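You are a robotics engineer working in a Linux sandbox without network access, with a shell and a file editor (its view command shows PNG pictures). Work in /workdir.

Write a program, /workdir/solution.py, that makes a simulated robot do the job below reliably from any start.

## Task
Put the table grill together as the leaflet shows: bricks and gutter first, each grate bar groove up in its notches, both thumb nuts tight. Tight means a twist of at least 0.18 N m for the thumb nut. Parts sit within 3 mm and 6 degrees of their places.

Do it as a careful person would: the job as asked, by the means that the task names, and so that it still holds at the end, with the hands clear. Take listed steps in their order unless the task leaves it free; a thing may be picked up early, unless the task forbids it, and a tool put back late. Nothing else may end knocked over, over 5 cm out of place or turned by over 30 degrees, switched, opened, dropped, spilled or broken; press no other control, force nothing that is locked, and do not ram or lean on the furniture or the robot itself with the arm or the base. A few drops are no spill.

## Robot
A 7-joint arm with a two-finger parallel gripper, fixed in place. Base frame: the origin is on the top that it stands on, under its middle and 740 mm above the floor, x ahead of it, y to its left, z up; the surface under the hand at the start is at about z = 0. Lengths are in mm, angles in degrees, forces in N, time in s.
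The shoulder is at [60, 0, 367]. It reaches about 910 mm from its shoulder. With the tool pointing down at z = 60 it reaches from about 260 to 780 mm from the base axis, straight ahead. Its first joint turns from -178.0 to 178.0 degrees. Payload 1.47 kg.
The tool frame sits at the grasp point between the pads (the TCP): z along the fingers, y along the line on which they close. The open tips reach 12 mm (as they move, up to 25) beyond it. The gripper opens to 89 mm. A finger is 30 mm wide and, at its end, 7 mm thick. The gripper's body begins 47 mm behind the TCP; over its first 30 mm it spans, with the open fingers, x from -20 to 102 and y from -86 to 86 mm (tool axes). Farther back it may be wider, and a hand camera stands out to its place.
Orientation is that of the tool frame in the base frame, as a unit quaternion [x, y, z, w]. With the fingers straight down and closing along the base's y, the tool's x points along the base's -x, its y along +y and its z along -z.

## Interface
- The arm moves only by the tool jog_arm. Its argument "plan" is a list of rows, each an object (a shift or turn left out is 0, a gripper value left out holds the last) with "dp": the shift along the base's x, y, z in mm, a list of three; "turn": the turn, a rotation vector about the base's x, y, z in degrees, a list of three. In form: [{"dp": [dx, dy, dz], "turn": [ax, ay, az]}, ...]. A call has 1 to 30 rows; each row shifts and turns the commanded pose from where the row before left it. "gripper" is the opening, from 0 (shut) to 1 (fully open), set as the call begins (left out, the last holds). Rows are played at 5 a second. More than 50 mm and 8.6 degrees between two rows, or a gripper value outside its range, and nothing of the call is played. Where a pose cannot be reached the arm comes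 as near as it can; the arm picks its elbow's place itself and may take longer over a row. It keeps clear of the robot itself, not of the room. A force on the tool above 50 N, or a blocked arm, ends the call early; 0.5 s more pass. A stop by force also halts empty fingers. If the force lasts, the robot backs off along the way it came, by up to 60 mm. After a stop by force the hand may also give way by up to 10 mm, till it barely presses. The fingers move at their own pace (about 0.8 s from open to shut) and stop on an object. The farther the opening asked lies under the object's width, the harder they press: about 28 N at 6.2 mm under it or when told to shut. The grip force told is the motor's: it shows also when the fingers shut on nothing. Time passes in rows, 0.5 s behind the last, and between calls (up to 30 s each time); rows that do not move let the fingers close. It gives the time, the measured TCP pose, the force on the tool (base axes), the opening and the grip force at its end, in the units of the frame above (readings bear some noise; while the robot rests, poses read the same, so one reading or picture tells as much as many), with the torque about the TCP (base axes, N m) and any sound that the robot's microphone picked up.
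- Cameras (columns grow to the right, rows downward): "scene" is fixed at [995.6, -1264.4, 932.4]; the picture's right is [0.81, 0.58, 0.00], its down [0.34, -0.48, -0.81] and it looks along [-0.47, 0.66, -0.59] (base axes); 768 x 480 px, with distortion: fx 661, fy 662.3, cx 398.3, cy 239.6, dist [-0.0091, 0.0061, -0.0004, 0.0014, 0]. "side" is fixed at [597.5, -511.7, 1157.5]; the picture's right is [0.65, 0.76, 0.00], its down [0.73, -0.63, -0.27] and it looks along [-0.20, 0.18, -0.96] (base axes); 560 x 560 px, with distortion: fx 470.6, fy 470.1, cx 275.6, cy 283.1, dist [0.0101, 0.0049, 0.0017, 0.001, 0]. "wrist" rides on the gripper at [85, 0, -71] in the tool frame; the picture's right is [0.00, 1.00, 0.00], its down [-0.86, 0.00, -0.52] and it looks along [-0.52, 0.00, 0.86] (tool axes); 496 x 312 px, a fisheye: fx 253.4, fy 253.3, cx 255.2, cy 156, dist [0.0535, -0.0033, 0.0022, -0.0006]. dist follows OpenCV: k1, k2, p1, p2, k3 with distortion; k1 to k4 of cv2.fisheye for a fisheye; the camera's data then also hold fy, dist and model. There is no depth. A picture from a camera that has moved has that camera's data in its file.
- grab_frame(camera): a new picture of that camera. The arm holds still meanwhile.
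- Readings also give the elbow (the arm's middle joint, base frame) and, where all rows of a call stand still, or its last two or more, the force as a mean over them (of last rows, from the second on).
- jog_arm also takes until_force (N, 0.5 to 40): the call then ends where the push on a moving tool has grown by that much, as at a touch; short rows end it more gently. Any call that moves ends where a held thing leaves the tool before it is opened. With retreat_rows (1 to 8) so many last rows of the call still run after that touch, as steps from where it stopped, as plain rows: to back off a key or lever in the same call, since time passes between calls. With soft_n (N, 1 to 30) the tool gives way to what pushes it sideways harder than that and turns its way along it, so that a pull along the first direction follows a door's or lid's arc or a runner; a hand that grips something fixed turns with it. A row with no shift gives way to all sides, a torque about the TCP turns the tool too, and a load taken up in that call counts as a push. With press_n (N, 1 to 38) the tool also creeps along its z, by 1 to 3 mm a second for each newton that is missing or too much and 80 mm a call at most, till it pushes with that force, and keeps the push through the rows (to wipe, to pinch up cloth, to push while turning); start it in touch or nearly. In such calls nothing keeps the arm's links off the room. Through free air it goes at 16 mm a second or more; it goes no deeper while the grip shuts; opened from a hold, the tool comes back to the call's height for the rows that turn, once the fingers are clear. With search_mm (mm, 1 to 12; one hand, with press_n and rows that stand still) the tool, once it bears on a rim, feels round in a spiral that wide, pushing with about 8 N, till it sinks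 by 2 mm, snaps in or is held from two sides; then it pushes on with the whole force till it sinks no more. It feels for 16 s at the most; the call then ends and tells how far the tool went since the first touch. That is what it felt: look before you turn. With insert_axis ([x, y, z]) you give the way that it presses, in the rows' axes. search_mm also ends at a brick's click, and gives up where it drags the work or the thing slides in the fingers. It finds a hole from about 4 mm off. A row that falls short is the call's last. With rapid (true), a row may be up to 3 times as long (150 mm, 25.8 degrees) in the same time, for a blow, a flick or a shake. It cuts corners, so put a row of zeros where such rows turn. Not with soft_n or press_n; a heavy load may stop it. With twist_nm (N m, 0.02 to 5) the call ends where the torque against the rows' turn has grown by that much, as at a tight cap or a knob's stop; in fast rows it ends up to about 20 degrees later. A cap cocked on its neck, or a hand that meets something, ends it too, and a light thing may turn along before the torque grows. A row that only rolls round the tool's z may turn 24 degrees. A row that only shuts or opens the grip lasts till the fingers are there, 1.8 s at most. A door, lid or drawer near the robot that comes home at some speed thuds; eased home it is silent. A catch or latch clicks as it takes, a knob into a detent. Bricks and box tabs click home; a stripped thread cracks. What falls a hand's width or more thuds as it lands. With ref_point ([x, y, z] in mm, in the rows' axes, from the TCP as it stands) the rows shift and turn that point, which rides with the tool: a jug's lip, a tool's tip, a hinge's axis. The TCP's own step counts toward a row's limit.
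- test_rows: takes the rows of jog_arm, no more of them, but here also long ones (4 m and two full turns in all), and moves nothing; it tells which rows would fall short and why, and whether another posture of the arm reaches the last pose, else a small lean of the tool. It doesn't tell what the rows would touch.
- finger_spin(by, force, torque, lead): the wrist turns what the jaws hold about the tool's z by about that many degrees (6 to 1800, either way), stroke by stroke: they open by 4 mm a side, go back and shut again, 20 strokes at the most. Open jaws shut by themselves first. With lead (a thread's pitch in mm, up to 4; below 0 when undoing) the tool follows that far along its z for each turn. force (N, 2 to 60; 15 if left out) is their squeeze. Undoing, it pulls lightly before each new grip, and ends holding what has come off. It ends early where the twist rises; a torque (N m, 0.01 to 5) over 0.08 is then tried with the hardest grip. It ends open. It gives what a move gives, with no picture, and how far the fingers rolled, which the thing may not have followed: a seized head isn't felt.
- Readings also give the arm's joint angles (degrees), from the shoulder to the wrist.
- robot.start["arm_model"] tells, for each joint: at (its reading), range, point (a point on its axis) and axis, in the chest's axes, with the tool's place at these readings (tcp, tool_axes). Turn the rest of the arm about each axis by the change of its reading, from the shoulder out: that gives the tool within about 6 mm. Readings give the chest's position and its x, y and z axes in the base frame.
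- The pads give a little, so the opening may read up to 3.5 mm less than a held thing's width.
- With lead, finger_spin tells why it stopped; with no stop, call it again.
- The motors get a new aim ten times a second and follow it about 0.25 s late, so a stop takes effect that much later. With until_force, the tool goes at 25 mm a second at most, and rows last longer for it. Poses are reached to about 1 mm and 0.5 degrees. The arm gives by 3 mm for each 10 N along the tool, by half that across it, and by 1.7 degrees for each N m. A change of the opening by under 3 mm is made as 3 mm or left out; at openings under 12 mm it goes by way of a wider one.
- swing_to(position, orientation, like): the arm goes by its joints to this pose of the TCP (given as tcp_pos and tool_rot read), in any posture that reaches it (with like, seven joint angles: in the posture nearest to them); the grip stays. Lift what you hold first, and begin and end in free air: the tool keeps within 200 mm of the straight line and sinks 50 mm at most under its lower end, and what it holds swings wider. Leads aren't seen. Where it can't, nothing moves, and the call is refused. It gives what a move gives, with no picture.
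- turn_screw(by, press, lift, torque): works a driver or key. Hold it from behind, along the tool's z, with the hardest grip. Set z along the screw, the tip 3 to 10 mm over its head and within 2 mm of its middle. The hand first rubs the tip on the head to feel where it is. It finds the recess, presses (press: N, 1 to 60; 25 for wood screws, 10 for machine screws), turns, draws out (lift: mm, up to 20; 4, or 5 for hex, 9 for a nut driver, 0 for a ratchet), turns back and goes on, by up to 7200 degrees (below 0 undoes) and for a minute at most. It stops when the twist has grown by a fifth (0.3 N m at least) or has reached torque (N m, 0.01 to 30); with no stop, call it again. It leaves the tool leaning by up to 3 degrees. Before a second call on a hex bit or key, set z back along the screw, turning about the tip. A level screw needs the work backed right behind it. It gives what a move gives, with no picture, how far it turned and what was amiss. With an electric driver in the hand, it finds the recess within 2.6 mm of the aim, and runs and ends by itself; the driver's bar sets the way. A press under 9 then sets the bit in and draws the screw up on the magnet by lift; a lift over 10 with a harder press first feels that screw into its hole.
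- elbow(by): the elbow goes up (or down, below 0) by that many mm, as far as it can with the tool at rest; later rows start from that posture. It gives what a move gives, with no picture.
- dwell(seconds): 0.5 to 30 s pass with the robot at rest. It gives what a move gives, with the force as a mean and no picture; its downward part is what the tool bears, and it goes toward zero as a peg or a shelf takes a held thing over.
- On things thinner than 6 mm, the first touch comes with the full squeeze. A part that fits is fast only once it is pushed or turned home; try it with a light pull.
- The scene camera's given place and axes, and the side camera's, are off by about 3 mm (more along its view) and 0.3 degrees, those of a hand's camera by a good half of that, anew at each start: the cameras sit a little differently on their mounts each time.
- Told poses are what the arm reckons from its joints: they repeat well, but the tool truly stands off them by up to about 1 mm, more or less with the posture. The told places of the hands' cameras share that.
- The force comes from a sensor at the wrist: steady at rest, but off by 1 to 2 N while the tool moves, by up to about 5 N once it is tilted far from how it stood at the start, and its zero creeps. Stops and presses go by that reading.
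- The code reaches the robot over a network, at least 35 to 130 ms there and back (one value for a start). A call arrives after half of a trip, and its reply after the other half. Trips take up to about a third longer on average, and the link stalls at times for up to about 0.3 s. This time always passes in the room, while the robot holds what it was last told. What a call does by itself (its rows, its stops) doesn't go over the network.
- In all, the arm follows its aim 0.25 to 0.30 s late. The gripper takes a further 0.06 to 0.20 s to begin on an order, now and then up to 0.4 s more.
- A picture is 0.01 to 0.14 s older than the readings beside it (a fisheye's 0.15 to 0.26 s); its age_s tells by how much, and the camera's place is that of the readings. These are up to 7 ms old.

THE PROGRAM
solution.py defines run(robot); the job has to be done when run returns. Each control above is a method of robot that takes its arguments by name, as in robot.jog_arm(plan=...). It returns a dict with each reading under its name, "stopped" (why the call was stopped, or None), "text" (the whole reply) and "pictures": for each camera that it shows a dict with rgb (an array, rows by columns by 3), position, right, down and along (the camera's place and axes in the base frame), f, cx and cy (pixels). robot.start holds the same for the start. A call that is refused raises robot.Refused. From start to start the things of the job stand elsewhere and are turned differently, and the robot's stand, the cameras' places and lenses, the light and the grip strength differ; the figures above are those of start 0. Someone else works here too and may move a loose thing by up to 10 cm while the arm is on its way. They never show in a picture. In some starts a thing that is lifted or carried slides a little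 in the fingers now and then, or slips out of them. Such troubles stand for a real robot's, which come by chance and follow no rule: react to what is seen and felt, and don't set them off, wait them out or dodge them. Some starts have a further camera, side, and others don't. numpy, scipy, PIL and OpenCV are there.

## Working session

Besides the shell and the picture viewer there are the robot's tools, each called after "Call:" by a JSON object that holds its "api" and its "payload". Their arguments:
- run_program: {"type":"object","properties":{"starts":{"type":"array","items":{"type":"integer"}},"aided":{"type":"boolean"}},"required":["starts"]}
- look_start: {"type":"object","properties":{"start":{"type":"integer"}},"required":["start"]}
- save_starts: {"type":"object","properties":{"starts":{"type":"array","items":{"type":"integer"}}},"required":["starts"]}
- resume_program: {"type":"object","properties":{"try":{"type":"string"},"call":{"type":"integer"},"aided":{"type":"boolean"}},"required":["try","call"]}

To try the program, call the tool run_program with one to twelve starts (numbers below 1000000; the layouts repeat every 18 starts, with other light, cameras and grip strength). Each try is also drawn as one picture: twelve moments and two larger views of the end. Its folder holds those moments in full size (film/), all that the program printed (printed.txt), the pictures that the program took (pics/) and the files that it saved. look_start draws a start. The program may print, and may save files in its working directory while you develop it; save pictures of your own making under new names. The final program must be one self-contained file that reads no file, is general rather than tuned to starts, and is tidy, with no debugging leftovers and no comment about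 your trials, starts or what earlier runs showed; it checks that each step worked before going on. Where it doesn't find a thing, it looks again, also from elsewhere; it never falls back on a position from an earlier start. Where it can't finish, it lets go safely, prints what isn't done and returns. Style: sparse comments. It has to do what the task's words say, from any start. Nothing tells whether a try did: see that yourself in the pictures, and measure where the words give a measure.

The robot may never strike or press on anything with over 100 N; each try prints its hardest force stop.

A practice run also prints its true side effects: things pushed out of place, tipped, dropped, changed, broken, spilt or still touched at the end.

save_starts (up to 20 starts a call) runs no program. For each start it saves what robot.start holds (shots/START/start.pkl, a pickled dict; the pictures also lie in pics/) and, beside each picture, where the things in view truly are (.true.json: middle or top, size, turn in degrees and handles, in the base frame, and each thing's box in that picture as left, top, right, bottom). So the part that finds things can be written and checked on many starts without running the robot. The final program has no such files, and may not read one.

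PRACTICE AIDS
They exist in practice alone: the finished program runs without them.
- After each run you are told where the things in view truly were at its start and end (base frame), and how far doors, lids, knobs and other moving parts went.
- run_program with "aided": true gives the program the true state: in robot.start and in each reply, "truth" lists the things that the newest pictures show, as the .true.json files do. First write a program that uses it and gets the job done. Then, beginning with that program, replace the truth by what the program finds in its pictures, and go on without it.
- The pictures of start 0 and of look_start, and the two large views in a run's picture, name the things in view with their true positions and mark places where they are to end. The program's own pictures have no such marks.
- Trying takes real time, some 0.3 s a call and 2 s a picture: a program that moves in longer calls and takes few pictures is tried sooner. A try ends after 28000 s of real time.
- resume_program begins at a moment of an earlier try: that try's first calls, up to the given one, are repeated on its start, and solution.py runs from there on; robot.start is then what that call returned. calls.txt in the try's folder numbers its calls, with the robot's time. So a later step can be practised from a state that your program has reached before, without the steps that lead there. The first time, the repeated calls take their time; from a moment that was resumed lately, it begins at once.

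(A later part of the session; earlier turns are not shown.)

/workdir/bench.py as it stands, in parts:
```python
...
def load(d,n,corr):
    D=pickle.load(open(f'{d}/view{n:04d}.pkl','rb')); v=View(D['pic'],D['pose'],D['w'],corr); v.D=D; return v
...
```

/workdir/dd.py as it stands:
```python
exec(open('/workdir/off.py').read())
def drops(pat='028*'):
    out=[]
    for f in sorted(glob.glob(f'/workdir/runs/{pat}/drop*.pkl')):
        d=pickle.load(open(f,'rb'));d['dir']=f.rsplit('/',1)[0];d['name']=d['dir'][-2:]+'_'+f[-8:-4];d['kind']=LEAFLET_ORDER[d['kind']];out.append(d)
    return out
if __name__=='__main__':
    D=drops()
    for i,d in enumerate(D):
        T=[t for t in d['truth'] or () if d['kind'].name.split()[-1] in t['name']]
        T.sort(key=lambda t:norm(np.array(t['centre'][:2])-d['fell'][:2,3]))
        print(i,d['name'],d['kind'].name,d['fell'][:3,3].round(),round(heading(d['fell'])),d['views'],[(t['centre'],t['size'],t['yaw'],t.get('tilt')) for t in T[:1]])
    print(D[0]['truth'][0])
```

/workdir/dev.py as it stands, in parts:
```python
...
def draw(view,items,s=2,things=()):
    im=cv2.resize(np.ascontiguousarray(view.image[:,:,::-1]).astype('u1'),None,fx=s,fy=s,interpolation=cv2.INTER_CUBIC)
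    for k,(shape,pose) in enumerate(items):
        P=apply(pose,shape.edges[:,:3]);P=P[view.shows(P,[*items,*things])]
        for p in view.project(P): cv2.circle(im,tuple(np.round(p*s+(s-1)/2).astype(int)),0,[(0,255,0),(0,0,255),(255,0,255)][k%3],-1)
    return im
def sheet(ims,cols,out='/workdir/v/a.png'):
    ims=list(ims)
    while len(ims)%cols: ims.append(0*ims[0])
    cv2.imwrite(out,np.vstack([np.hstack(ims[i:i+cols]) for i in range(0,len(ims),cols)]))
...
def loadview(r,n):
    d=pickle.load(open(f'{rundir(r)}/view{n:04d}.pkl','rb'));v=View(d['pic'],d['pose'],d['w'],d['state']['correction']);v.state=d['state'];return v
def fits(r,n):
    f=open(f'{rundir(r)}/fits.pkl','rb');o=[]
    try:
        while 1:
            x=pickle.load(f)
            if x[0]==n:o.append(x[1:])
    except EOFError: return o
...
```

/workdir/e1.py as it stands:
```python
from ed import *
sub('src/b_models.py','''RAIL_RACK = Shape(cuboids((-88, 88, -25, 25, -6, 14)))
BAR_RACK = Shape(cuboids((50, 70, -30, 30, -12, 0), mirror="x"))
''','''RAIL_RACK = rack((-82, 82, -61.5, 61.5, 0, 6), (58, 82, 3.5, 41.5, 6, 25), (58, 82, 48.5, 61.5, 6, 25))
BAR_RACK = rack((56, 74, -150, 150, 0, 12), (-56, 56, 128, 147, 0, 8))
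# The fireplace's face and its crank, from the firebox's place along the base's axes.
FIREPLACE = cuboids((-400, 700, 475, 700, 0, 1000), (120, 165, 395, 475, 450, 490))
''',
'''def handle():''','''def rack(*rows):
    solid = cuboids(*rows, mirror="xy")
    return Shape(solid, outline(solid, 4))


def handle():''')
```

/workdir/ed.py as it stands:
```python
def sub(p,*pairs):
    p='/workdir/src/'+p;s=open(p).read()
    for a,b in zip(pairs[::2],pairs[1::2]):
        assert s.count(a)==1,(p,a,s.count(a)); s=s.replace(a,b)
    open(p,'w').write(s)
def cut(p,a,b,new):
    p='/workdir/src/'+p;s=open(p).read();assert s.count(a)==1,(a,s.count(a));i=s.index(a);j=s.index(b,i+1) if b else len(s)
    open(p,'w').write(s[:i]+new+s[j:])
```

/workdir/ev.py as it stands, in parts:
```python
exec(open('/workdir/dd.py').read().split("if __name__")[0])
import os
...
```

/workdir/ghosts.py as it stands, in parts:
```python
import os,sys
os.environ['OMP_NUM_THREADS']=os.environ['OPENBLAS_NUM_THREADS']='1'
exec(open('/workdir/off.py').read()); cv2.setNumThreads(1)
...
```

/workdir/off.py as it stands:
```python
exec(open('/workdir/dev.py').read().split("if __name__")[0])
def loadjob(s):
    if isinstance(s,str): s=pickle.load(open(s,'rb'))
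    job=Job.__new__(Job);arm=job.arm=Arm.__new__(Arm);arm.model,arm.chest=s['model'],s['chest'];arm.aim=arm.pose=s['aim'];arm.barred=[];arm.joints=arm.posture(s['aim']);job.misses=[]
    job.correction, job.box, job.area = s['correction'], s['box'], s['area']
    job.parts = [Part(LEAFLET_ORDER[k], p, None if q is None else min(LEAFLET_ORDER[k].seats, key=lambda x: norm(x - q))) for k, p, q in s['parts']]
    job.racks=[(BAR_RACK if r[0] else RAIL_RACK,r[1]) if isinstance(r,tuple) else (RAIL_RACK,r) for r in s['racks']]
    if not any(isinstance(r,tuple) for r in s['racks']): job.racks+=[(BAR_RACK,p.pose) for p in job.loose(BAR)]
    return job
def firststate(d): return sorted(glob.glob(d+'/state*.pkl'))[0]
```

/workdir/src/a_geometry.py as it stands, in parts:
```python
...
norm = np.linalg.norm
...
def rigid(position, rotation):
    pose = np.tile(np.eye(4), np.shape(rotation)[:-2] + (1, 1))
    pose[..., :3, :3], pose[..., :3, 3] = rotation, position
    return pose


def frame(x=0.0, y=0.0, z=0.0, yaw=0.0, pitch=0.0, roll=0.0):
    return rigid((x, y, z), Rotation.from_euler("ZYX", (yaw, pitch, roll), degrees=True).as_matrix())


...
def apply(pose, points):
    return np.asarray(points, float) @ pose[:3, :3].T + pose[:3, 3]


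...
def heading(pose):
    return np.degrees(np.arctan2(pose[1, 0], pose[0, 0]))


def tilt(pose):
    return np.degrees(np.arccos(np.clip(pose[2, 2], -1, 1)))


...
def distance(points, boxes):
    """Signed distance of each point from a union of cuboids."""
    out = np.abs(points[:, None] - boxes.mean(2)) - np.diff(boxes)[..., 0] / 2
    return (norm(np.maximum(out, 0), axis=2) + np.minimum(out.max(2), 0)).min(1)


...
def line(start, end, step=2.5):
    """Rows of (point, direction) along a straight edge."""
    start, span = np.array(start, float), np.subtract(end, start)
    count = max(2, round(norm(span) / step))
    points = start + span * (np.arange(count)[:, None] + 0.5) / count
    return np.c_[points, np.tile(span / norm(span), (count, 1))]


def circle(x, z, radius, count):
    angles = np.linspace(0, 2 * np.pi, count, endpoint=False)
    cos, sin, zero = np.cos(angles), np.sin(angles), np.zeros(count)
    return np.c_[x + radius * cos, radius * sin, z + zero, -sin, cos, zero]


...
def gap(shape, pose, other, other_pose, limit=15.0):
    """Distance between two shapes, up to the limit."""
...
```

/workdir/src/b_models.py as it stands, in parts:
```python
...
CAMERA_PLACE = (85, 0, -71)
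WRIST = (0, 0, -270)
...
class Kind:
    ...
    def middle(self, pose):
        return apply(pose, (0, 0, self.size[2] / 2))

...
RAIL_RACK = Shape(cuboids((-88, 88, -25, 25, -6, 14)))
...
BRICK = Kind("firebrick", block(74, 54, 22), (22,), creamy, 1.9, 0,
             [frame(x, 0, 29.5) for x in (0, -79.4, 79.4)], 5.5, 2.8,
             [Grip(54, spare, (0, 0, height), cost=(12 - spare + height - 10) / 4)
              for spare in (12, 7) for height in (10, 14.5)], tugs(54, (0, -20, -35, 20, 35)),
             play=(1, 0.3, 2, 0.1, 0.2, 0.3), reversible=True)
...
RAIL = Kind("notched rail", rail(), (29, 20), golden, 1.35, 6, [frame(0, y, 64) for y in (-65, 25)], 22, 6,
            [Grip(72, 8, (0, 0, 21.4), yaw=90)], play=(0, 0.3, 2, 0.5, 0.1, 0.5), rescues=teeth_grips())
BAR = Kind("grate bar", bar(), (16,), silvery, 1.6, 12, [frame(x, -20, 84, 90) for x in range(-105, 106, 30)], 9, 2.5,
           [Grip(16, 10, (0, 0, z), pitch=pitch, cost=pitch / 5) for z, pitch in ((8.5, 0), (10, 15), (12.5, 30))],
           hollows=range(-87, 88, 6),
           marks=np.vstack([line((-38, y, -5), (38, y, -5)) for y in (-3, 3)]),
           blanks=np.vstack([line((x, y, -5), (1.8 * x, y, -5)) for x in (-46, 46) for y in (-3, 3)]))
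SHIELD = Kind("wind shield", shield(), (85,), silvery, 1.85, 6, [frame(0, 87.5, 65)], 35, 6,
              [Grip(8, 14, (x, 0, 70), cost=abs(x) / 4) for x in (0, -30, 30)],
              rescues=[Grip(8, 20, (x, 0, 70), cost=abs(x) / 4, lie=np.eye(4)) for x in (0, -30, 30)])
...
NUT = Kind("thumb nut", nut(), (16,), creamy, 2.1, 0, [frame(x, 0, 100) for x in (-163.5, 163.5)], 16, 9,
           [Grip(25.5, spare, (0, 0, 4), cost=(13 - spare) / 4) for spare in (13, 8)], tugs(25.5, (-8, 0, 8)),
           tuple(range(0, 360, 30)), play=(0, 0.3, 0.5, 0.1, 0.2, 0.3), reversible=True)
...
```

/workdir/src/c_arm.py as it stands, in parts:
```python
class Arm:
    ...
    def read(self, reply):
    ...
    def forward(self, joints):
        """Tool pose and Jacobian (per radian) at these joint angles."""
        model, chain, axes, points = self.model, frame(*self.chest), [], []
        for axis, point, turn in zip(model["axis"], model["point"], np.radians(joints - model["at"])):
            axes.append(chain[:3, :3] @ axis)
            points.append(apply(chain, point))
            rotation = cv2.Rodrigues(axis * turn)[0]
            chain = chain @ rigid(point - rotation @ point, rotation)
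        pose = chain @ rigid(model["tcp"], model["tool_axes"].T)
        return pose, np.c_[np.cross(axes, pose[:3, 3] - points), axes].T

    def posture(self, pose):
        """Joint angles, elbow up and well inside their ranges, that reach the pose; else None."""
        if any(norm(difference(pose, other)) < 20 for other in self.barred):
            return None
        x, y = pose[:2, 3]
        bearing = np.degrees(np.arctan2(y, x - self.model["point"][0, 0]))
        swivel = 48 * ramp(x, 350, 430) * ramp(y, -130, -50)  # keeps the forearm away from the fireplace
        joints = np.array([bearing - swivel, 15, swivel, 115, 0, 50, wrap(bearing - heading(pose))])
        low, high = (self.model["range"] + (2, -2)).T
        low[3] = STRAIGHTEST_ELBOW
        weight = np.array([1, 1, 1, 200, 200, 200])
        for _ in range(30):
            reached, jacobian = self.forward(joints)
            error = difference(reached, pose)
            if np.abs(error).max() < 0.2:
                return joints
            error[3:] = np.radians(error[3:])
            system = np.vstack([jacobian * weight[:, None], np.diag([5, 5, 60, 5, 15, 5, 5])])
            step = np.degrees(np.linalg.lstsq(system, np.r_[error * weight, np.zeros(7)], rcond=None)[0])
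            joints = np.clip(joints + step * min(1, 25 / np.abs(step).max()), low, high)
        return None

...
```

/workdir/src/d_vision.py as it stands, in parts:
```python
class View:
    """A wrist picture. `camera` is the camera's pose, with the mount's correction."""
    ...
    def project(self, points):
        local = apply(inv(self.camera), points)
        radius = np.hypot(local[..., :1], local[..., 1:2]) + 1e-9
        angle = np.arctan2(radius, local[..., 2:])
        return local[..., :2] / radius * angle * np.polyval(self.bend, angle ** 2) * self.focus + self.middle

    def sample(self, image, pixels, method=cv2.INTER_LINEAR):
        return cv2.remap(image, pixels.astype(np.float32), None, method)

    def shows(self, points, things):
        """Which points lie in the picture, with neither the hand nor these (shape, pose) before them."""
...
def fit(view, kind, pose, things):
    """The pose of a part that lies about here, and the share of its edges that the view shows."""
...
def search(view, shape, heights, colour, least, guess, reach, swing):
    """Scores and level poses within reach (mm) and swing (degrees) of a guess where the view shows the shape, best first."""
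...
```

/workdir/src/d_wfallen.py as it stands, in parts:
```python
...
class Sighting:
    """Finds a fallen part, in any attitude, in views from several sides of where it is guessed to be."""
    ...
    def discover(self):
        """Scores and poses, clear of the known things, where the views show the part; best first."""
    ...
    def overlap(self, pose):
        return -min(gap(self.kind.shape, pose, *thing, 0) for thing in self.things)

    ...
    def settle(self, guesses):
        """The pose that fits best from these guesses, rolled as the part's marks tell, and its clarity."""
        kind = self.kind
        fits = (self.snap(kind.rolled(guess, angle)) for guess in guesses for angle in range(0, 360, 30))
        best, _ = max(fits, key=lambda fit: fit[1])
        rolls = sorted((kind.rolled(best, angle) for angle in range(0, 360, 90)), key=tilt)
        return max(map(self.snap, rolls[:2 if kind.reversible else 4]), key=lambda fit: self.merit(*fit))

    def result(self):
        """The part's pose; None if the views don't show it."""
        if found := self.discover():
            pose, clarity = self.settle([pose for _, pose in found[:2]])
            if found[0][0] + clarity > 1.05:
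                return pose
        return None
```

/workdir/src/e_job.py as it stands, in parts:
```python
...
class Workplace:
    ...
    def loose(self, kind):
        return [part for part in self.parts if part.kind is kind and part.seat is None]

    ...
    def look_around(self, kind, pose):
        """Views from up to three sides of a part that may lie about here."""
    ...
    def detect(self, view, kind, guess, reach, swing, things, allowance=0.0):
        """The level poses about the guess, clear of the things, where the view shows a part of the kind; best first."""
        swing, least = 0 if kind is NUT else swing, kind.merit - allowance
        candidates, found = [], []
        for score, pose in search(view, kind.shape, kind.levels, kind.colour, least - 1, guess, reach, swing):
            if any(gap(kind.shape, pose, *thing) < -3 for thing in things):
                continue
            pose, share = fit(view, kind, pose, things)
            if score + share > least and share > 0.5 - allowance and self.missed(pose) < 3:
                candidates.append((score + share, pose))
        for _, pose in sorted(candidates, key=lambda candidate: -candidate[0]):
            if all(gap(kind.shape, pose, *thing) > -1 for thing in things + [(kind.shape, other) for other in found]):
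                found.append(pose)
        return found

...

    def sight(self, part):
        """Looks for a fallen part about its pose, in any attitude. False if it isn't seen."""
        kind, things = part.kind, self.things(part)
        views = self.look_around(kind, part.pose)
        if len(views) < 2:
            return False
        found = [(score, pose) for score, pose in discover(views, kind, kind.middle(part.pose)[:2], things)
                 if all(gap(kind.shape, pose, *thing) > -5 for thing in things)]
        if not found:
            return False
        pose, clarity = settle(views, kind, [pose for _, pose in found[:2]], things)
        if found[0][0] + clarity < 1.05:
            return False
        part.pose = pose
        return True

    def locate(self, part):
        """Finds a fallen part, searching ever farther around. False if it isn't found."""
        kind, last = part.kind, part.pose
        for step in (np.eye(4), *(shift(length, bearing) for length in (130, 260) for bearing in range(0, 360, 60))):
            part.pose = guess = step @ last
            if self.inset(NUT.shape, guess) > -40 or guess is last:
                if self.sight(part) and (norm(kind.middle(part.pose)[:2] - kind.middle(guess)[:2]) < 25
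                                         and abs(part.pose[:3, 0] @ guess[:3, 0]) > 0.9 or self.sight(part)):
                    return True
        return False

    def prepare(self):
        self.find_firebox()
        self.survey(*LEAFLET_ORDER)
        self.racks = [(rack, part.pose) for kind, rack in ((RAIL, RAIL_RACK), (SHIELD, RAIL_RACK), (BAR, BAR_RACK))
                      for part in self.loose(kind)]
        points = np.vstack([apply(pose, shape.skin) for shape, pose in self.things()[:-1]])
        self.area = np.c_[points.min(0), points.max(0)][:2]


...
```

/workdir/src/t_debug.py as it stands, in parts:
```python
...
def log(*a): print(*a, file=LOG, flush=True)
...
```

```bash
cd /workdir && sed -i "s#'src/b_models.py'#'b_models.py'#" e1.py && python e1.py && cat > e2.py <<'E'
from ed import *
cut('e_job.py','''    def sight(self, part):''','''    def locate(self''','''    def sight(self, part):
        """Looks for a fallen part about its pose. False if it isn't seen."""
        views = self.look_around(part.kind, part.pose)
        if len(views) < 2:
            return False
        pose = Sighting(views, part.kind, part.pose, self.things(part) + self.racks).result()
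        if pose is not None:
            part.pose = pose
        return pose is not None

''')
cut('e_job.py','''        self.racks = [(rack, part.pose)''','''        points = np.vstack([apply(pose, shape.skin)''','''        for rack, kinds in ((RAIL_RACK, (RAIL, SHIELD)), (BAR_RACK, (BAR,))):
            if poses := [part.pose for part in self.parts if part.kind in kinds]:
                self.racks.append((rack, frame(*np.mean(poses, 0)[:2, 3], 0, heading(poses[0]))))
''')
sub('e_job.py','''        candidates, found = [], []
''','''        solids, candidates, found = things + self.racks * (kind.rest == 0), [], []
''','''            if any(gap(kind.shape, pose, *thing) < -3 for thing in things):''','''            if any(gap(kind.shape, pose, *thing) < -3 for thing in solids):''')
E
python e2.py; python - <<'E'
s=open('/workdir/off.py').read()
a=s.index("    job.racks=[");b=s.index("    return job")
s=s[:a]+"""    if s.get('newracks'): job.racks=[(BAR_RACK if k else RAIL_RACK,p) for k,p in s['racks']]
    else:
        R=[r if isinstance(r,tuple) else (False,r) for r in s['racks']]
        if not any(k for k,_ in R): R+=[(True,p.pose) for p in job.loose(BAR)]
        R=R[:11];job.racks=[]
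        for shape,k in ((RAIL_RACK,False),(BAR_RACK,True)):
            P=[p for a,p in R if a==k]
            if P: job.racks.append((shape,frame(*np.mean(P,0)[:2,3],0,heading(P[0]))))
"""+s[b:]
open('/workdir/off.py','w').write(s)
E
cat > se.py <<'E'
"""se.py PATS [kindfilter]: re-run sightings offline"""
import os,sys
os.environ['OMP_NUM_THREADS']=os.environ['OPENBLAS_NUM_THREADS']='1'
exec(open('/workdir/dd.py').read().split("if __name__")[0]); cv2.setNumThreads(1)
def truthof(d,p):
    kind=d['kind'];T=[t for t in d['truth'] or () if kind.name.split()[-1] in t['name']]
    return min(T,key=lambda t:norm(np.array(t['centre'])-kind.middle(p)),default=None)
def build(d):
    V=[loadview(d['dir'],n) for n in d['views']]
    if len(V)<2: return None
    job=loadjob(V[0].state);job.racks=loadjob(firststate(d['dir'])).racks
    things=job.things(job.parts[d['part']])+job.racks
    return Sighting(V,d['kind'],d['fell'],things)
def one(d):
    t0=time.time();S=build(d);kind=d['kind'];key=d['dir'].split('/')[-1].replace('start','')+':'+d['name'][3:].lstrip('0')
    if S is None: return key,None,key+' few views'
    F=S.discover()
    if not F: return key,None,f'{key} {kind.name[-6:]} none'
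    p,c=S.settle([p for _,p in F[:2]]);t=truthof(d,p);m=kind.middle(p)
    e=t and norm(np.array(t['centre'])-m);old=d['found']
    s=f"{key} {kind.name[-6:]} {F[0][0]:.2f}+{c:.2f} {m.round().astype(int)} t{tilt(p):.0f} ov{S.overlap(p):.0f}"+(f" e{e:.0f}/t{t['tilt']}" if t else '')+(' old none' if old is False else f" old d{norm(kind.middle(old)-m):.0f} t{tilt(old):.0f}")+f' {time.time()-t0:.0f}s'
    return key,(p if F[0][0]+c>1.05 else None),s
if __name__=='__main__':
    import multiprocessing as mp
    D=[];seen=set()
    for pat in sys.argv[1].split(','):
        for d in drops(pat+'*'):
            if len(sys.argv)>2 and not any(k in d['kind'].name for k in sys.argv[2].split(',')): continue
            k=(d['dir'],d['kind'].name,tuple((d['fell'][:3,3]/12).round()))
            if k not in seen: seen.add(k);D.append(d)
    R=mp.Pool(2).map(one,D,1);pickle.dump({k:p for k,p,_ in R},open('/workdir/se.pkl','wb'))
    open('/workdir/se.txt','w').write('\n'.join(s for _,_,s in R)+'\n');print(len(R))
E
timeout 560 python se.py 030,034 bar,nut; cat se.txt
```

```text
50
030_23:342 te bar 0.72+0.87 [ 257 -634   20] t1 ov0 e2/t0 old d0 t1 11s
030_33:386 te bar 0.66+0.90 [ 181 -647   20] t1 ov0 e3/t0 old d2 t1 11s
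030_36:463 te bar 0.59+0.54 [ 412 -612   23] t10 ov3 e5/t0 old d0 t10 10s
030_36:594 te bar 0.47+0.23 [231 153  16] t112 ov0 e387/t0 old none 10s
030_36:604 te bar 0.61+0.39 [555 -18  12] t63 ov0 e352/t0 old none 11s
030_36:614 te bar 0.56+0.19 [197 158  11] t168 ov0 e399/t0 old none 11s
030_36:624 te bar none
030_36:634 te bar 0.51+0.43 [553 -49  11] t150 ov0 e333/t0 old none 11s
030_36:644 te bar 0.32+0.72 [ 279 -223   93] t4 ov7 e3/t0 old none 12s
030_36:654 te bar 0.60+-0.01 [ 556 -213    1] t95 ov0 e290/t0 old none 12s
034_44:340 te bar 0.50+0.89 [ 443 -632   18] t7 ov3 e2/t0 old d0 t7 11s
034_44:432 te bar 0.72+0.84 [ 338 -630   20] t2 ov1 e2/t0 old d0 t3 12s
034_44:476 te bar 0.72+0.85 [ 307 -628   20] t0 ov0 e3/t0 old d0 t0 11s
034_44:499 te bar 0.70+0.89 [ 353 -519   22] t9 ov1 e2/t10 old d0 t9 12s
034_44:509 te bar 0.70+0.90 [ 352 -519   23] t9 ov1 e2/t10 old d0 t9 12s
034_44:539 te bar 0.74+0.87 [ 444 -300   13] t1 ov0 e2/t0 old d0 t1 11s
034_44:949 mb nut 0.86+0.57 [ 443 -129   16] t45 ov5 old d84 t56 8s
034_44:959 mb nut 0.86+0.81 [ 448 -126    7] t4 ov7 old d245 t62 7s
034_44:980 mb nut 0.84+0.81 [347 -12  26] t89 ov0 old d113 t79 8s
034_44:1001 mb nut 0.84+0.35 [235  21  28] t43 ov6 old d17 t82 7s
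034_44:1011 mb nut none
034_46:582 te bar 0.77+0.91 [ 413 -633   21] t1 ov0 e3/t0 old d0 t1 11s
034_46:628 te bar 1.09+0.68 [ 411 -557   18] t98 ov2 e4/t90 old d0 t99 11s
034_46:638 te bar 1.07+0.78 [ 411 -556   19] t94 ov1 e4/t90 old d0 t94 10s
034_46:668 te bar 1.06+0.86 [ 520 -352    8] t93 ov0 e3/t90 old d0 t93 11s
034_46:718 te bar 0.63+0.87 [ 517 -352   14] t2 ov0 e3/t0 old d0 t2 11s
034_46:821 te bar 0.95+0.68 [ 427 -441   49] t98 ov6 e3/t89 old d0 t98 12s
034_46:831 te bar 0.79+0.78 [ 538 -349    7] t94 ov7 e4/t90 old d0 t94 10s
034_46:1463 mb nut 0.60+0.50 [ 373 -254  100] t87 ov7 old d334 t58 8s
034_46:1473 mb nut 0.95+0.53 [ 433 -802   18] t45 ov0 old d140 t83 7s
034_46:1500 mb nut 1.07+0.78 [ 559 -219   19] t80 ov0 old d7 t81 8s
034_46:1510 mb nut 1.01+0.62 [ 504 -202   31] t81 ov0 old d9 t80 8s
034_46:1550 mb nut 0.86+0.73 [ 487 -236    7] t12 ov7 old d10 t89 7s
034_46:1571 mb nut 0.88+0.65 [ 490 -231   17] t86 ov5 old d236 t83 8s
034_46:1581 mb nut 0.92+0.83 [239 -53  13] t89 ov5 old d6 t46 7s
034_46:1601 mb nut 0.98+0.59 [239  48  21] t79 ov5 old d3 t71 8s
034_46:1611 mb nut 1.00+0.90 [241  57  16] t90 ov4 old d1 t87 7s
034_46:1632 mb nut 0.98+0.96 [238  68  22] t68 ov2 old d15 t68 7s
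034_46:1642 mb nut 1.06+0.81 [246  74  15] t78 ov0 old d112 t76 7s
034_46:1668 mb nut 0.89+0.53 [367 -21  41] t60 ov0 old d24 t89 7s
034_46:1678 mb nut 0.92+0.98 [304  58  22] t77 ov0 old d27 t77 8s
034_46:1694 mb nut 1.01+0.78 [241  74  14] t90 ov0 old d141 t86 7s
034_46:1704 mb nut 0.92+0.68 [367 -16  33] t87 ov5 old d47 t88 7s
034_46:1725 mb nut 0.92+0.97 [301  62  19] t84 ov0 old d82 t84 7s
034_46:1755 mb nut 0.87+0.85 [379  53  15] t79 ov0 old d2 t79 7s
034_46:1786 mb nut 0.92+0.95 [294  69  20] t81 ov0 old d97 t80 7s
034_46:1817 mb nut 0.94+0.44 [362 -13  18] t84 ov9 old d69 t80 7s
034_46:1827 mb nut 0.98+0.99 [226  51  23] t61 ov5 old d148 t88 6s
034_46:1848 mb nut 0.92+0.90 [379  55  13] t80 ov0 old d1 t80 6s
034_46:1939 mb nut 0.92+0.93 [378  56  15] t74 ov0 old d0 t74 6s
```

```bash
cd /workdir && cat > x.py <<'E'
exec(open('/workdir/off.py').read())
ims=[]
for r,n in (('034_start44',949),('034_start46',1463),('034_start46',1668)):
    d=pickle.load(open(f'runs/{r}/drop{n:04d}.pkl','rb'));print(r,n,d['fell'][:3,3])
    for k in d['views']:
        v=loadview(r,k);im=draw(v,[],1);p=v.project(np.r_[d['fell'][:2,3],0]);cv2.circle(im,tuple(p.astype(int)),4,(0,0,255),1);ims.append(im)
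sheet(ims,3)
E
rm -f v/a.png; python x.py
```

```text
034_start44 949 [ 438.07 -239.51  155.5 ]
034_start46 1463 [ 424.66 -375.19  158.3 ]
034_start46 1668 [ 361.92 -154.54  173.7 ]
```

View /workdir/v/a.png

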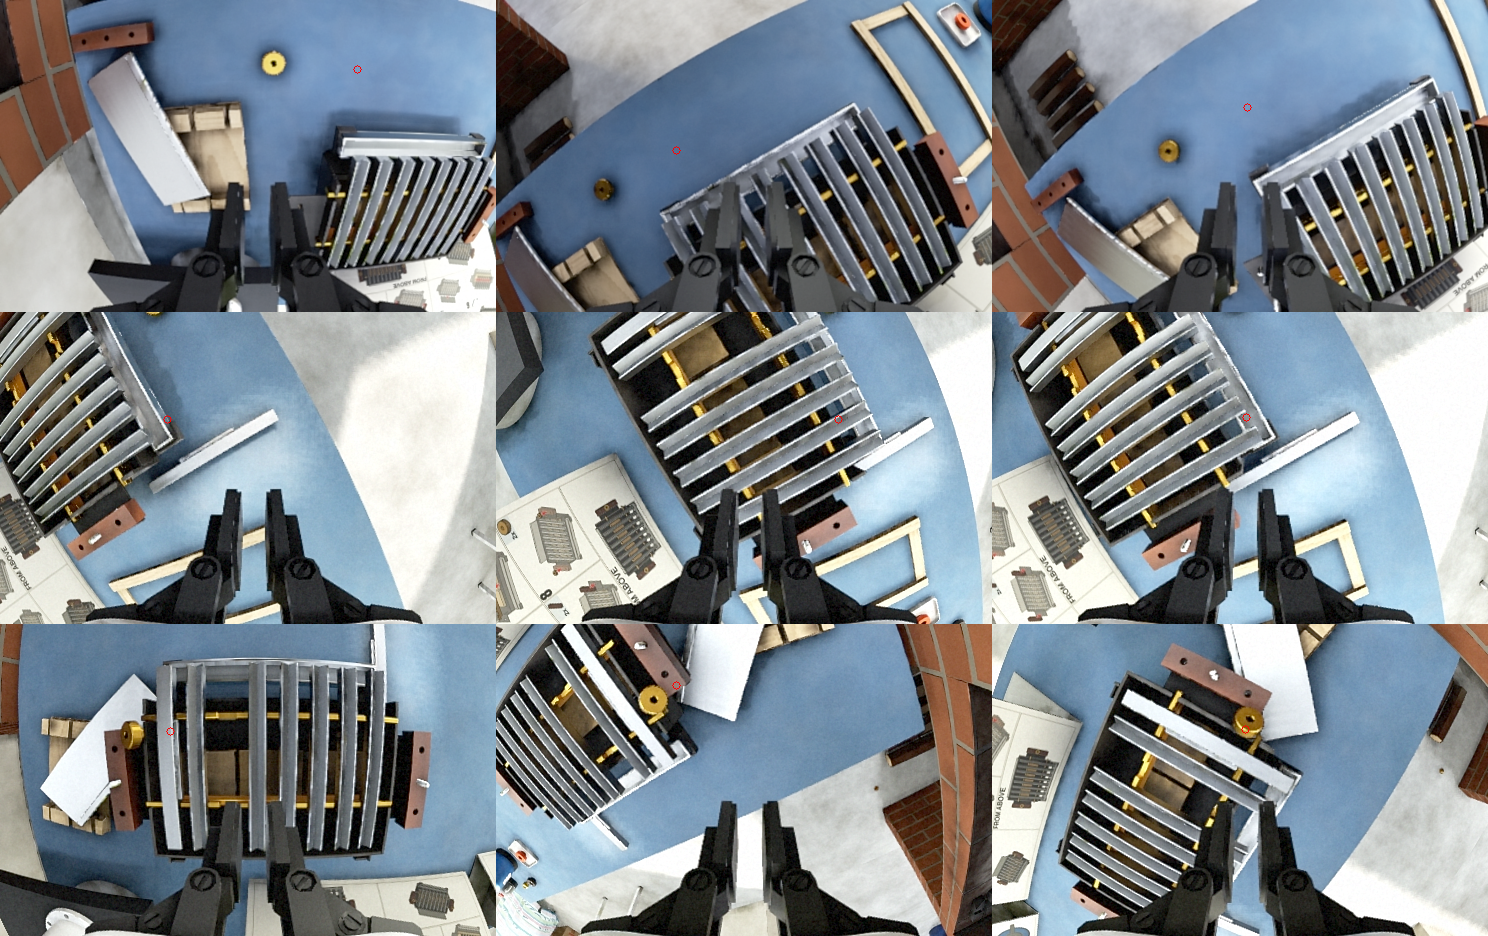

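```bash
cd /workdir && cat > x.py <<'E'
exec(open('/workdir/off.py').read())
import os
def col(v,P,things=()):
    s=v.shows(P,things)
    if s.sum()<len(P)*0.8: return None
    r,g,b=(v.sample(v.image,v.project(P[s])[None])[0]+1).T
    return np.median((g-b)/(g+b)),np.median((r-g)/(r+g)),np.median(r)
ring=np.vstack([circle(0,16,r,16)[:,:3] for r in (7,10)])
wood=np.vstack([line((x,-140,12),(x,140,12),5)[:,:3] for x in (-65,65)])
for d in sorted(glob.glob('runs/0[23][045]_start*')):
    if not glob.glob(d+'/state*.pkl') or not os.path.exists(d+'/view0012.pkl'): continue
    s=firststate(d);job=loadjob(s);N=[];W=[];B=[]
    for n in range(15,int(s[-8:-4])+1,3):
        if not os.path.exists(f'{d}/view{n:04d}.pkl'): continue
        D=pickle.load(open(f'{d}/view{n:04d}.pkl','rb')); v=View(D['pic'],D['pose'],D['w'],job.correction)
        N+=[c for p in job.loose(NUT) if (c:=col(v,apply(p.pose,ring),job.things(p)))]
        B+=[c for p in job.loose(BRICK) if (c:=col(v,apply(p.pose,ring*2*(1,1,0)+(0,0,22)),job.things(p)))]
        if len(job.racks)>1:
            P=apply(job.racks[1][1],wood);P=P[v.shows(P,job.things())]
            if len(P)>20: W.append(col(v,P))
    f=lambda A:' '.join('%.2f'%a for a in (min(x[0] for x in A),max(x[0] for x in A))) if A else '-'
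    print(d[-11:],'nut',f(N),'red',*(['%.2f'%np.mean([x[1] for x in N])] if N else []),'| wood',f(W),'| brick',f(B))
E
python x.py
```

```text
/020_start1 nut 0.23 0.53 red 0.05 | wood 0.13 0.16 | brick 0.10 0.18
020_start10 nut 0.24 0.41 red 0.04 | wood 0.12 0.14 | brick 0.01 0.13
020_start11 nut 0.21 0.55 red 0.04 | wood 0.17 0.17 | brick 0.06 0.17
020_start12 nut 0.22 0.48 red 0.06 | wood 0.17 0.17 | brick 0.09 0.18
/020_start2 nut 0.23 0.52 red 0.06 | wood 0.08 0.13 | brick 0.06 0.12
/020_start3 nut 0.20 0.39 red 0.03 | wood 0.13 0.13 | brick 0.07 0.12
/020_start4 nut 0.16 0.38 red 0.02 | wood 0.11 0.15 | brick 0.09 0.15
/020_start5 nut 0.05 0.38 red 0.03 | wood 0.12 0.12 | brick 0.02 0.10
/020_start6 nut 0.28 0.46 red 0.07 | wood 0.11 0.13 | brick 0.09 0.15
/020_start7 nut 0.03 0.37 red 0.01 | wood 0.12 0.17 | brick 0.03 0.15
/020_start8 nut 0.26 0.48 red 0.07 | wood 0.14 0.14 | brick 0.09 0.15
/020_start9 nut 0.17 0.47 red 0.04 | wood 0.15 0.15 | brick 0.08 0.18
024_start22 nut 0.10 0.31 red 0.01 | wood -0.13 -0.11 | brick 0.04 0.09
024_start23 nut 0.20 0.51 red 0.05 | wood 0.15 0.17 | brick 0.10 0.21
024_start24 nut 0.28 0.61 red 0.09 | wood -0.10 -0.06 | brick 0.11 0.20
024_start25 nut 0.07 0.50 red 0.05 | wood -0.03 -0.02 | brick 0.06 0.18
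024_start26 nut 0.26 0.47 red 0.05 | wood -0.07 -0.06 | brick 0.10 0.17
024_start27 nut 0.20 0.46 red 0.04 | wood 0.11 0.11 | brick 0.07 0.13
024_start28 nut 0.03 0.43 red 0.03 | wood 0.11 0.14 | brick 0.05 0.16
024_start29 nut 0.24 0.46 red 0.06 | wood 0.10 0.10 | brick 0.08 0.14
025_start30 nut 0.25 0.55 red 0.07 | wood 0.19 0.19 | brick 0.10 0.19
025_start31 nut 0.29 0.56 red 0.09 | wood 0.12 0.19 | brick 0.10 0.19
025_start32 nut 0.20 0.45 red 0.06 | wood 0.16 0.16 | brick 0.07 0.16
025_start33 nut 0.28 0.54 red 0.09 | wood 0.15 0.20 | brick 0.11 0.19
025_start34 nut 0.21 0.50 red 0.06 | wood 0.10 0.13 | brick 0.08 0.16
025_start35 nut 0.28 0.54 red 0.07 | wood 0.15 0.15 | brick 0.11 0.17
025_start36 nut 0.21 0.46 red 0.05 | wood 0.09 0.15 | brick 0.09 0.18
025_start37 nut 0.29 0.52 red 0.06 | wood 0.17 0.19 | brick 0.14 0.22
025_start38 nut 0.23 0.63 red 0.08 | wood 0.11 0.15 | brick 0.11 0.17
025_start39 nut 0.25 0.48 red 0.06 | wood 0.13 0.13 | brick 0.11 0.16
025_start40 nut 0.29 0.61 red 0.08 | wood 0.15 0.22 | brick 0.15 0.21
025_start41 nut 0.18 0.42 red 0.05 | wood 0.14 0.14 | brick 0.09 0.14
030_start22 nut 0.12 0.30 red 0.01 | wood 0.07 0.10 | brick 0.04 0.09
030_start23 nut 0.20 0.50 red 0.05 | wood 0.18 0.18 | brick 0.10 0.20
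030_start29 nut 0.24 0.46 red 0.06 | wood 0.10 0.10 | brick 0.08 0.14
030_start31 nut 0.29 0.55 red 0.09 | wood 0.12 0.18 | brick 0.10 0.19
030_start33 nut 0.28 0.53 red 0.09 | wood 0.14 0.20 | brick 0.11 0.19
030_start36 nut 0.20 0.48 red 0.05 | wood -0.09 -0.08 | brick 0.09 0.19
030_start40 nut 0.31 0.47 red 0.07 | wood 0.14 0.21 | brick 0.15 0.20
030_start41 nut 0.18 0.43 red 0.05 | wood 0.14 0.14 | brick 0.09 0.14
034_start44 nut 0.20 0.51 red 0.06 | wood 0.11 0.11 | brick 0.06 0.15
034_start45 nut 0.24 0.48 red 0.04 | wood -0.08 -0.07 | brick 0.09 0.15
034_start46 nut 0.18 0.44 red 0.03 | wood 0.16 0.16 | brick 0.09 0.17
034_start47 nut 0.18 0.43 red 0.03 | wood 0.14 0.14 | brick 0.08 0.15
```

```bash
cd /workdir && cat > x.py <<'E'
exec(open('/workdir/off.py').read())
import os
ims=[]
for d in ('034_start45','030_start36','034_start46'):
    d='runs/'+d;s=firststate(d);job=loadjob(s)
    ns=[n for n in range(15,int(s[-8:-4])+1,3) if os.path.exists(f'{d}/view{n:04d}.pkl')];print(ns,[p.pose[:2,3].round() for p in job.loose(BAR)][:2],job.racks[1][1][:2,3])
    for n in (ns[2],ns[4] if len(ns)>4 else ns[-1]):
        D=pickle.load(open(f'{d}/view{n:04d}.pkl','rb')); v=View(D['pic'],D['pose'],D['w'],job.correction)
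        ims.append(draw(v,job.racks,1,job.things()))
sheet(ims,2)
E
rm -f v/a.png; python x.py
```

```text
[15, 18, 21, 24, 27, 30, 33] [array([ 183., -607.]), array([ 219., -610.])] [ 299.23 -530.73]
[15, 18, 21, 24, 27, 30, 33, 36, 39, 42, 45] [array([ 232., -629.]), array([ 266., -626.])] [ 353.41 -533.39]
[15, 18, 21, 24, 27] [array([ 232., -615.]), array([ 197., -612.])] [ 321.77 -624.37]
```

View /workdir/v/a.png

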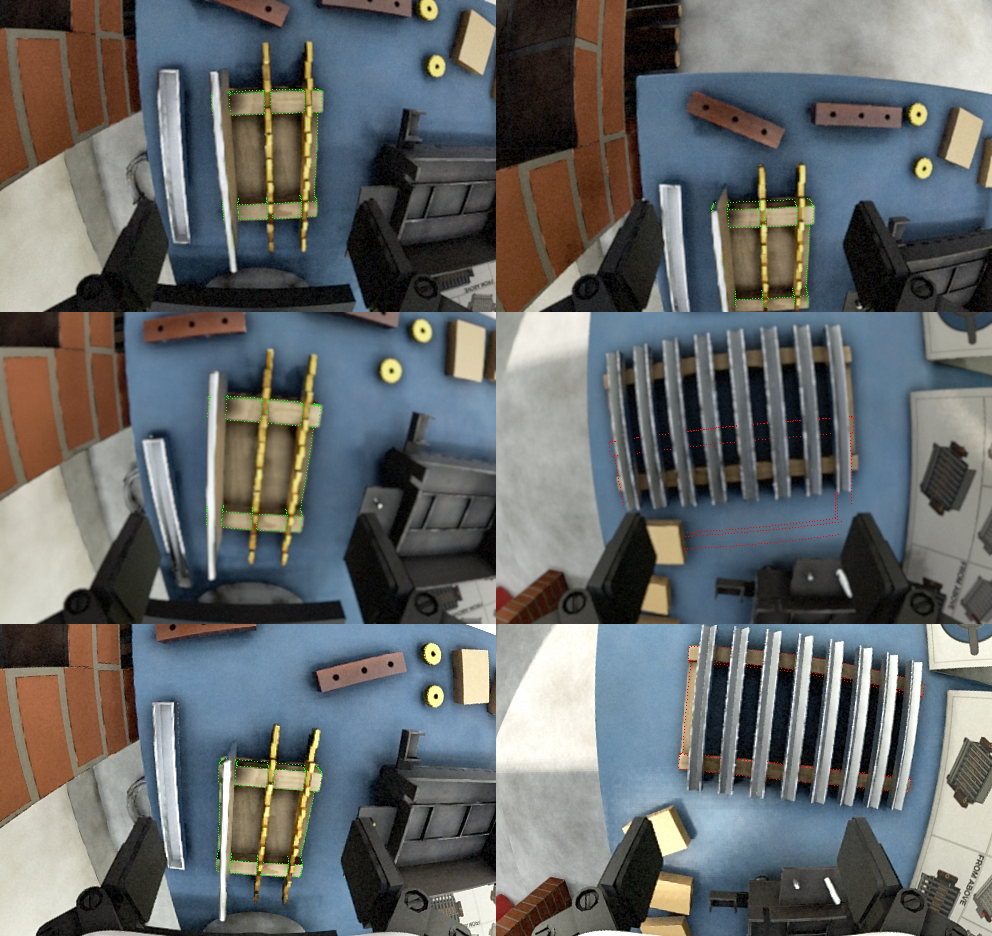

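```bash
cd /workdir && cat > sv.py <<'E'
"""re-run the survey offline on stored views; list ghosts and which look found what"""
import os,sys
os.environ['OMP_NUM_THREADS']=os.environ['OPENBLAS_NUM_THREADS']='1'
exec(open('/workdir/off.py').read()); cv2.setNumThreads(1)
def one(d):
    s=firststate(d); job=loadjob(s); last=int(s[-8:-4]);out=[]
    ns=[n for n in range(15,last+1,3) if os.path.exists(f'{d}/view{n:04d}.pkl')]
    D={n:pickle.load(open(f'{d}/view{n:04d}.pkl','rb')) for n in ns};T=[t for n in ns for t in D[n]['truth'] or ()]
    counts=[len(D[n]['state']['parts']) for n in ns]+[len(job.parts)]
    for i,p in enumerate(job.parts):
        n=ns[max(k for k in range(len(ns)) if counts[k]<=i)]
        e=min([norm(p.kind.middle(p.pose)[:2]-t['centre'][:2]) for t in T if p.kind.name.split()[-1] in t['name']],default=0)
        if e>6 or n>27: out.append(f'{p.kind.name[-6:]}@{n}'+(f' e{e:.0f} {p.pose[:2,3].round()}' if e>6 else ''))
    return f"{d[-11:]} looks {len(ns)} missing {19-len(job.parts)} {out}" if out or len(job.parts)<19 else None
ds=[d for p in sys.argv[1].split(',') for d in sorted(glob.glob(f'/workdir/runs/{p}*')) if glob.glob(d+'/state*.pkl') and os.path.exists(d+'/view0012.pkl')]
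print(len(ds));print(*filter(None,map(one,ds)),sep='\n')
E
python sv.py 025,030,033,034
```

```text
26
025_start31 looks 10 missing 0 ['te bar@42']
025_start34 looks 10 missing 0 ['te bar@42']
025_start36 looks 11 missing 0 ['te bar@42', 'te bar@45']
025_start37 looks 12 missing 1 ['te bar@45', 'te bar@45', 'te bar@45', 'te bar@45']
025_start40 looks 9 missing 0 ['te bar@39']
030_start31 looks 10 missing 0 ['te bar@42']
030_start36 looks 11 missing 0 ['te bar@36 e674 [342.  58.]', 'te bar@45']
033_start42 looks 11 missing 0 ['te bar@36 e680 [314.  51.]', 'te bar@36 e765 [263. 135.]', 'te bar@42', 'te bar@45']
033_start43 looks 9 missing 0 ['te bar@39', 'te bar@39']
034_start45 looks 7 missing 0 ['te bar@33 e676 [325.  60.]']
```

```bash
cd /workdir && cat > x.py <<'E'
import os,sys
os.environ['OMP_NUM_THREADS']=os.environ['OPENBLAS_NUM_THREADS']='1'
exec(open('/workdir/off.py').read()); cv2.setNumThreads(1)
def one(d):
    job=loadjob(firststate(d));D=pickle.load(open(f'{d}/view0027.pkl','rb'));v=View(D['pic'],D['pose'],D['w'],job.correction);kind=BAR
    guess=frame(*apply(v.tool@frame(*CAMERA_PLACE),(-150,0,250))[:2],kind.rest,90)
    T=[t for t in D['truth'] if kind.name in t['name']];others=[x for x in job.things() if x[0] is not kind.shape];A=[];G=[]
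    for score,p in search(v,kind.shape,kind.levels,kind.colour,0.3,guess,230,30):
        if any(gap(kind.shape,p,*t)<-3 for t in others): continue
        q,sh=fit(v,kind,p,others[:1]+others[-1:]); e=min([norm(kind.middle(q)[:2]-t['centre'][:2]) for t in T],default=999)
        (A if e<8 else G).append((score+sh,score,sh,e,q[0,3]-v.camera[0,3]))
    return d[-11:]+f' {len(A)} '+' '.join('%.2f(%.2f+%.2f e%.0f x%.0f)'%a for a in sorted(A)[:2])+' | '+' '.join('%.2f(%.2f+%.2f e%.0f x%.0f)'%a for a in sorted(G)[::-1][:1])
import multiprocessing as mp
ds=[d for p in ('025','030','033','034') for d in sorted(glob.glob(f'/workdir/runs/{p}*')) if glob.glob(d+'/state*.pkl') and os.path.exists(d+'/view0027.pkl')]
print(*mp.Pool(2).map(one,ds,1),sep='\n')
E
python x.py
```

```text
025_start31 8 1.55(0.85+0.70 e2 x162) 1.65(1.02+0.63 e1 x127) | 0.97(0.63+0.33 e18 x-70)
025_start34 0  | 0.95(0.93+0.03 e462 x56)
025_start36 8 1.57(1.08+0.49 e2 x44) 1.66(1.09+0.57 e1 x8) | 1.00(0.60+0.40 e18 x98)
025_start37 8 1.34(0.82+0.52 e1 x39) 1.36(0.75+0.60 e1 x75) | 0.97(0.61+0.37 e17 x-122)
025_start38 8 1.87(1.30+0.57 e1 x92) 1.96(1.26+0.71 e1 x128) | 1.15(0.84+0.31 e133 x-215)
025_start39 8 1.58(1.03+0.56 e1 x121) 1.69(1.09+0.60 e0 x85) | 1.16(0.67+0.49 e110 x-200)
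025_start40 0  | 0.82(0.75+0.07 e433 x50)
025_start41 8 1.94(1.40+0.53 e1 x-38) 1.96(1.24+0.72 e1 x106) | 1.20(0.67+0.53 e16 x-127)
030_start31 8 1.74(0.89+0.85 e2 x163) 1.75(1.14+0.61 e2 x92) | 0.95(0.63+0.32 e17 x-71)
030_start36 8 1.50(1.12+0.38 e1 x-28) 1.53(1.10+0.43 e1 x45) | 0.99(0.61+0.38 e17 x135)
033_start42 8 1.51(0.88+0.63 e1 x131) 1.52(0.87+0.64 e1 x-13) | 1.16(0.68+0.48 e17 x75)
033_start43 0  | 0.91(0.87+0.04 e415 x28)
034_start45 0  | 0.94(0.92+0.02 e477 x46)
034_start46 8 2.09(1.46+0.63 e2 x-13) 2.12(1.29+0.83 e1 x58) | 1.22(0.70+0.52 e16 x-137)
```

```bash
cd /workdir && cat > x.py <<'E'
import os,sys,re
os.environ['OMP_NUM_THREADS']=os.environ['OPENBLAS_NUM_THREADS']='1'
exec(open('/workdir/off.py').read()); cv2.setNumThreads(1)
def dipsof(v,kind,pose,things):
    _, width, height = kind.size
    y, x = np.meshgrid(np.linspace(-1, 1, 21) * (width / 2 + 1), kind.hollows)
    points=apply(pose, np.dstack([x, y, np.full_like(x, height)]))
    grey = v.sample(v.image, v.project(points)).sum(2)[v.shows(points[:, 10], things)] + 30
    return np.percentile(np.minimum(grey[:, :6].max(1), grey[:, -6:].max(1)) / grey[:, 5:-5].min(1) - 1,40)
def one(d):
    L=open(d+'/log.txt').read().split('\n');n=0;near=[];far=[]
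    for l in L:
        if l.startswith('  LOOK'): prev=n;n=int(l.split()[1])
        if l.startswith('  THERE grate'):
            f=[x for x in fits(d,n) if x[0]=='grate bar']
            if f:
                v=loadview(d,n);near.append(dipsof(v,BAR,f[-1][2],[]));far.append(dipsof(loadview(d,prev),BAR,f[-1][2],[]))
    return d[-11:]+' near '+str(np.round(near,2))+' far '+str(np.round(far,2)) if near else None
import multiprocessing as mp
ds=[d for p in ('025','030','034') for d in sorted(glob.glob(f'/workdir/runs/{p}*')) if os.path.exists(d+'/log.txt')]
print(*filter(None,mp.Pool(2).map(one,ds,1)),sep='\n')
E
python x.py
```

```text
025_start31 near [0.6  0.67 0.62 0.69 0.96 1.02 1.   1.18] far [0.51 0.23 0.18 0.19 0.28 0.37 0.34 0.28]
025_start34 near [0.78 1.01 0.89 0.98 1.16 1.18 0.93 1.08] far [0.31 0.23 0.3  0.37 0.46 0.46 0.38 0.55]
025_start35 near [0.88 0.88 0.87 1.   0.91 1.28 1.29 1.56] far [0.11 0.19 0.22 0.44 0.25 0.42 0.66 0.73]
025_start38 near [0.95 0.83 0.85 1.18 1.2  1.35 1.45 1.73] far [0.39 0.53 0.56 0.28 0.36 0.7  0.81 0.63]
025_start40 near [0.84 0.89 0.74 0.67 0.77 0.67 0.82 0.79 0.84 0.03 0.02 0.09] far [0.28 0.26 0.33 0.14 0.19 0.18 0.3  0.31 0.46 0.02 0.02 0.26]
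025_start41 near [0.84 0.84 0.7  0.92 0.91 0.88 0.83 0.68 0.94] far [0.21 0.22 0.3  0.36 0.28 0.26 0.28 0.52 0.36]
030_start22 near [0.69 0.94 0.84 0.72 0.76 0.75 0.78 0.76] far [0.4  0.3  0.26 0.23 0.24 0.2  0.31 0.44]
030_start23 near [0.99 0.97 0.75 0.89 0.71 0.81 0.84 0.93 1.02] far [0.53 0.49 0.22 0.21 0.38 0.3  0.39 0.49 0.42]
030_start29 near [0.87 0.83 0.89 1.09 1.14 1.41 1.19 1.46] far [0.13 0.14 0.29 0.31 0.54 0.47 0.54 0.6 ]
030_start31 near [0.64 0.6  0.74 0.68 1.02 0.99 0.93 1.12] far [0.5  0.14 0.2  0.2  0.28 0.36 0.29 0.29]
030_start33 near [0.92 0.99 1.04 1.14 1.33 1.44 1.4  1.57 1.5 ] far [0.51 0.32 0.5  0.6  0.7  0.77 1.07 1.05 1.2 ]
030_start36 near [0.73 0.79 0.72 0.55 0.79 0.7  0.7  0.64] far [0.18 0.16 0.24 0.25 0.27 0.28 0.2  0.39]
030_start40 near [0.8  0.76 0.75 0.63 0.76 0.8  0.7  0.63] far [0.28 0.26 0.24 0.18 0.19 0.18 0.3  0.35]
030_start41 near [0.78 0.9  0.86 0.72 0.93 0.94 1.06 1.09] far [0.24 0.2  0.22 0.3  0.21 0.35 0.49 0.49]
034_start44 near [0.8  0.88 0.84 1.28 1.22 1.27 1.28 1.21 0.85 1.36 1.47 0.   0.79] far [0.48 0.29 0.16 0.23 0.61 0.11 0.11 0.45 0.47 0.53 0.62 0.25 0.39]
034_start46 near [0.97 0.99 0.94 0.92 1.02 0.87 1.22 1.2  1.34 0.01] far [0.21 0.3  0.2  0.35 0.47 0.41 0.63 0.89 0.81 0.02]
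```

```bash
cd /workdir && cat > e3.py <<'E'
from ed import *
sub('c_arm.py','''        """Tool pose and Jacobian (per radian) at these joint angles."""''','''        """The tool's pose at these joint angles, and each joint's axis and a point on it."""''',
'''        pose = chain @ rigid(model["tcp"], model["tool_axes"].T)
        return pose, np.c_[np.cross(axes, pose[:3, 3] - points), axes].T
''','''        return chain @ rigid(model["tcp"], model["tool_axes"].T), np.array(axes), np.array(points)

    def forearm(self, joints):
        """Points along the middle of the forearm and the wrist."""
        pose, axes, points = self.forward(joints)
        return np.vstack([points[4] - np.outer(range(0, 241, 40), axes[4]), apply(pose, WRIST)])
''','''            reached, jacobian = self.forward(joints)
''','''            reached, axes, points = self.forward(joints)
            jacobian = np.c_[np.cross(axes, reached[:3, 3] - points), axes].T
''')
E
python e3.py; cat > x.py <<'E'
exec(open('/workdir/off.py').read())
import re,os
for d in sorted(sum((glob.glob(f'runs/{p}*') for p in ('020','024','025','030','034')),[])):
    if not glob.glob(d+'/state*.pkl'): continue
    job=loadjob(firststate(d));R=[];last=None;lean=[]
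    for l in open(d+'/log.txt'):
        m=re.search(r'#(\d+) .*J=\[(.*?)\]',l)
        if m:
            j=np.array(m.group(2).split(),float);P=job.arm.forearm(j)-job.box[:3,3]*(1,1,0)
            last=(distance(P,FIREPLACE[1:]).min(),distance(P,FIREPLACE[:1]).min(),int(m.group(1)),P[distance(P,FIREPLACE).argmin()].round());R.append(last)
        if 'leant' in l: lean.append((l.split()[0],l.split()[2],re.search(r'p=\[.*?\]',l).group(0),last))
    a=min(R,key=lambda r:r[0]);b=min(R,key=lambda r:r[1])
    if d[5:8] in('025','030','034') and min(a[0],b[1])<75 or lean: print(d[-11:],job.box[:2,3].round(),'crank %.0f #%d %s'%(a[0],a[2],a[3]),'face %.0f #%d'%(b[1],b[2]))
    for x in lean[:3]: print('     LEANT',*x[:3],'%.0f %.0f #%d %s'%x[3])
job=loadjob(firststate('runs/034_start46'));P=job.arm.forearm(np.array([5,22,15,133,-15,62,-65.]))-job.box[:3,3]*(1,1,0);print(P[[0,1,-1]],distance(P,FIREPLACE))
E
python x.py
```

```text
Traceback (most recent call last):
  File "/workdir/x.py", line 12, in <module>
    a=min(R,key=lambda r:r[0]);b=min(R,key=lambda r:r[1])
ValueError: min() iterable argument is empty
```

```bash
cd /workdir && sed -i 's/^    a=min(R,key/    if not R: continue\n    a=min(R,key/' x.py && python x.py
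```

```text
034_start44 [ 237. -317.] crank -6 #1023 [148. 414. 456.] face 23 #1023
     LEANT #1023 swing_to p=[322.7, 112.8, 192.8] -6 23 #1023 [148. 414. 456.]
     LEANT #1025 jog_arm p=[303.3, 110.0, 197.7] -6 23 #1023 [148. 414. 456.]
034_start46 [ 311. -292.] crank 83 #1680 [149. 315. 426.] face 122 #19
     LEANT #1681 jog_arm p=[343.8, 76.2, 101.7] 83 154 #1680 [149. 315. 426.]
034_start47 [ 227. -363.] crank 49 #423 [105. 355. 425.] face 104 #423
[[102.04 415.63 345.92]
 [ 86.78 406.69 381.8 ]
 [165.87 455.63 320.35]] [ 59.37  68.31  58.27  64.05  80.45 103.5  113.    19.37]
```

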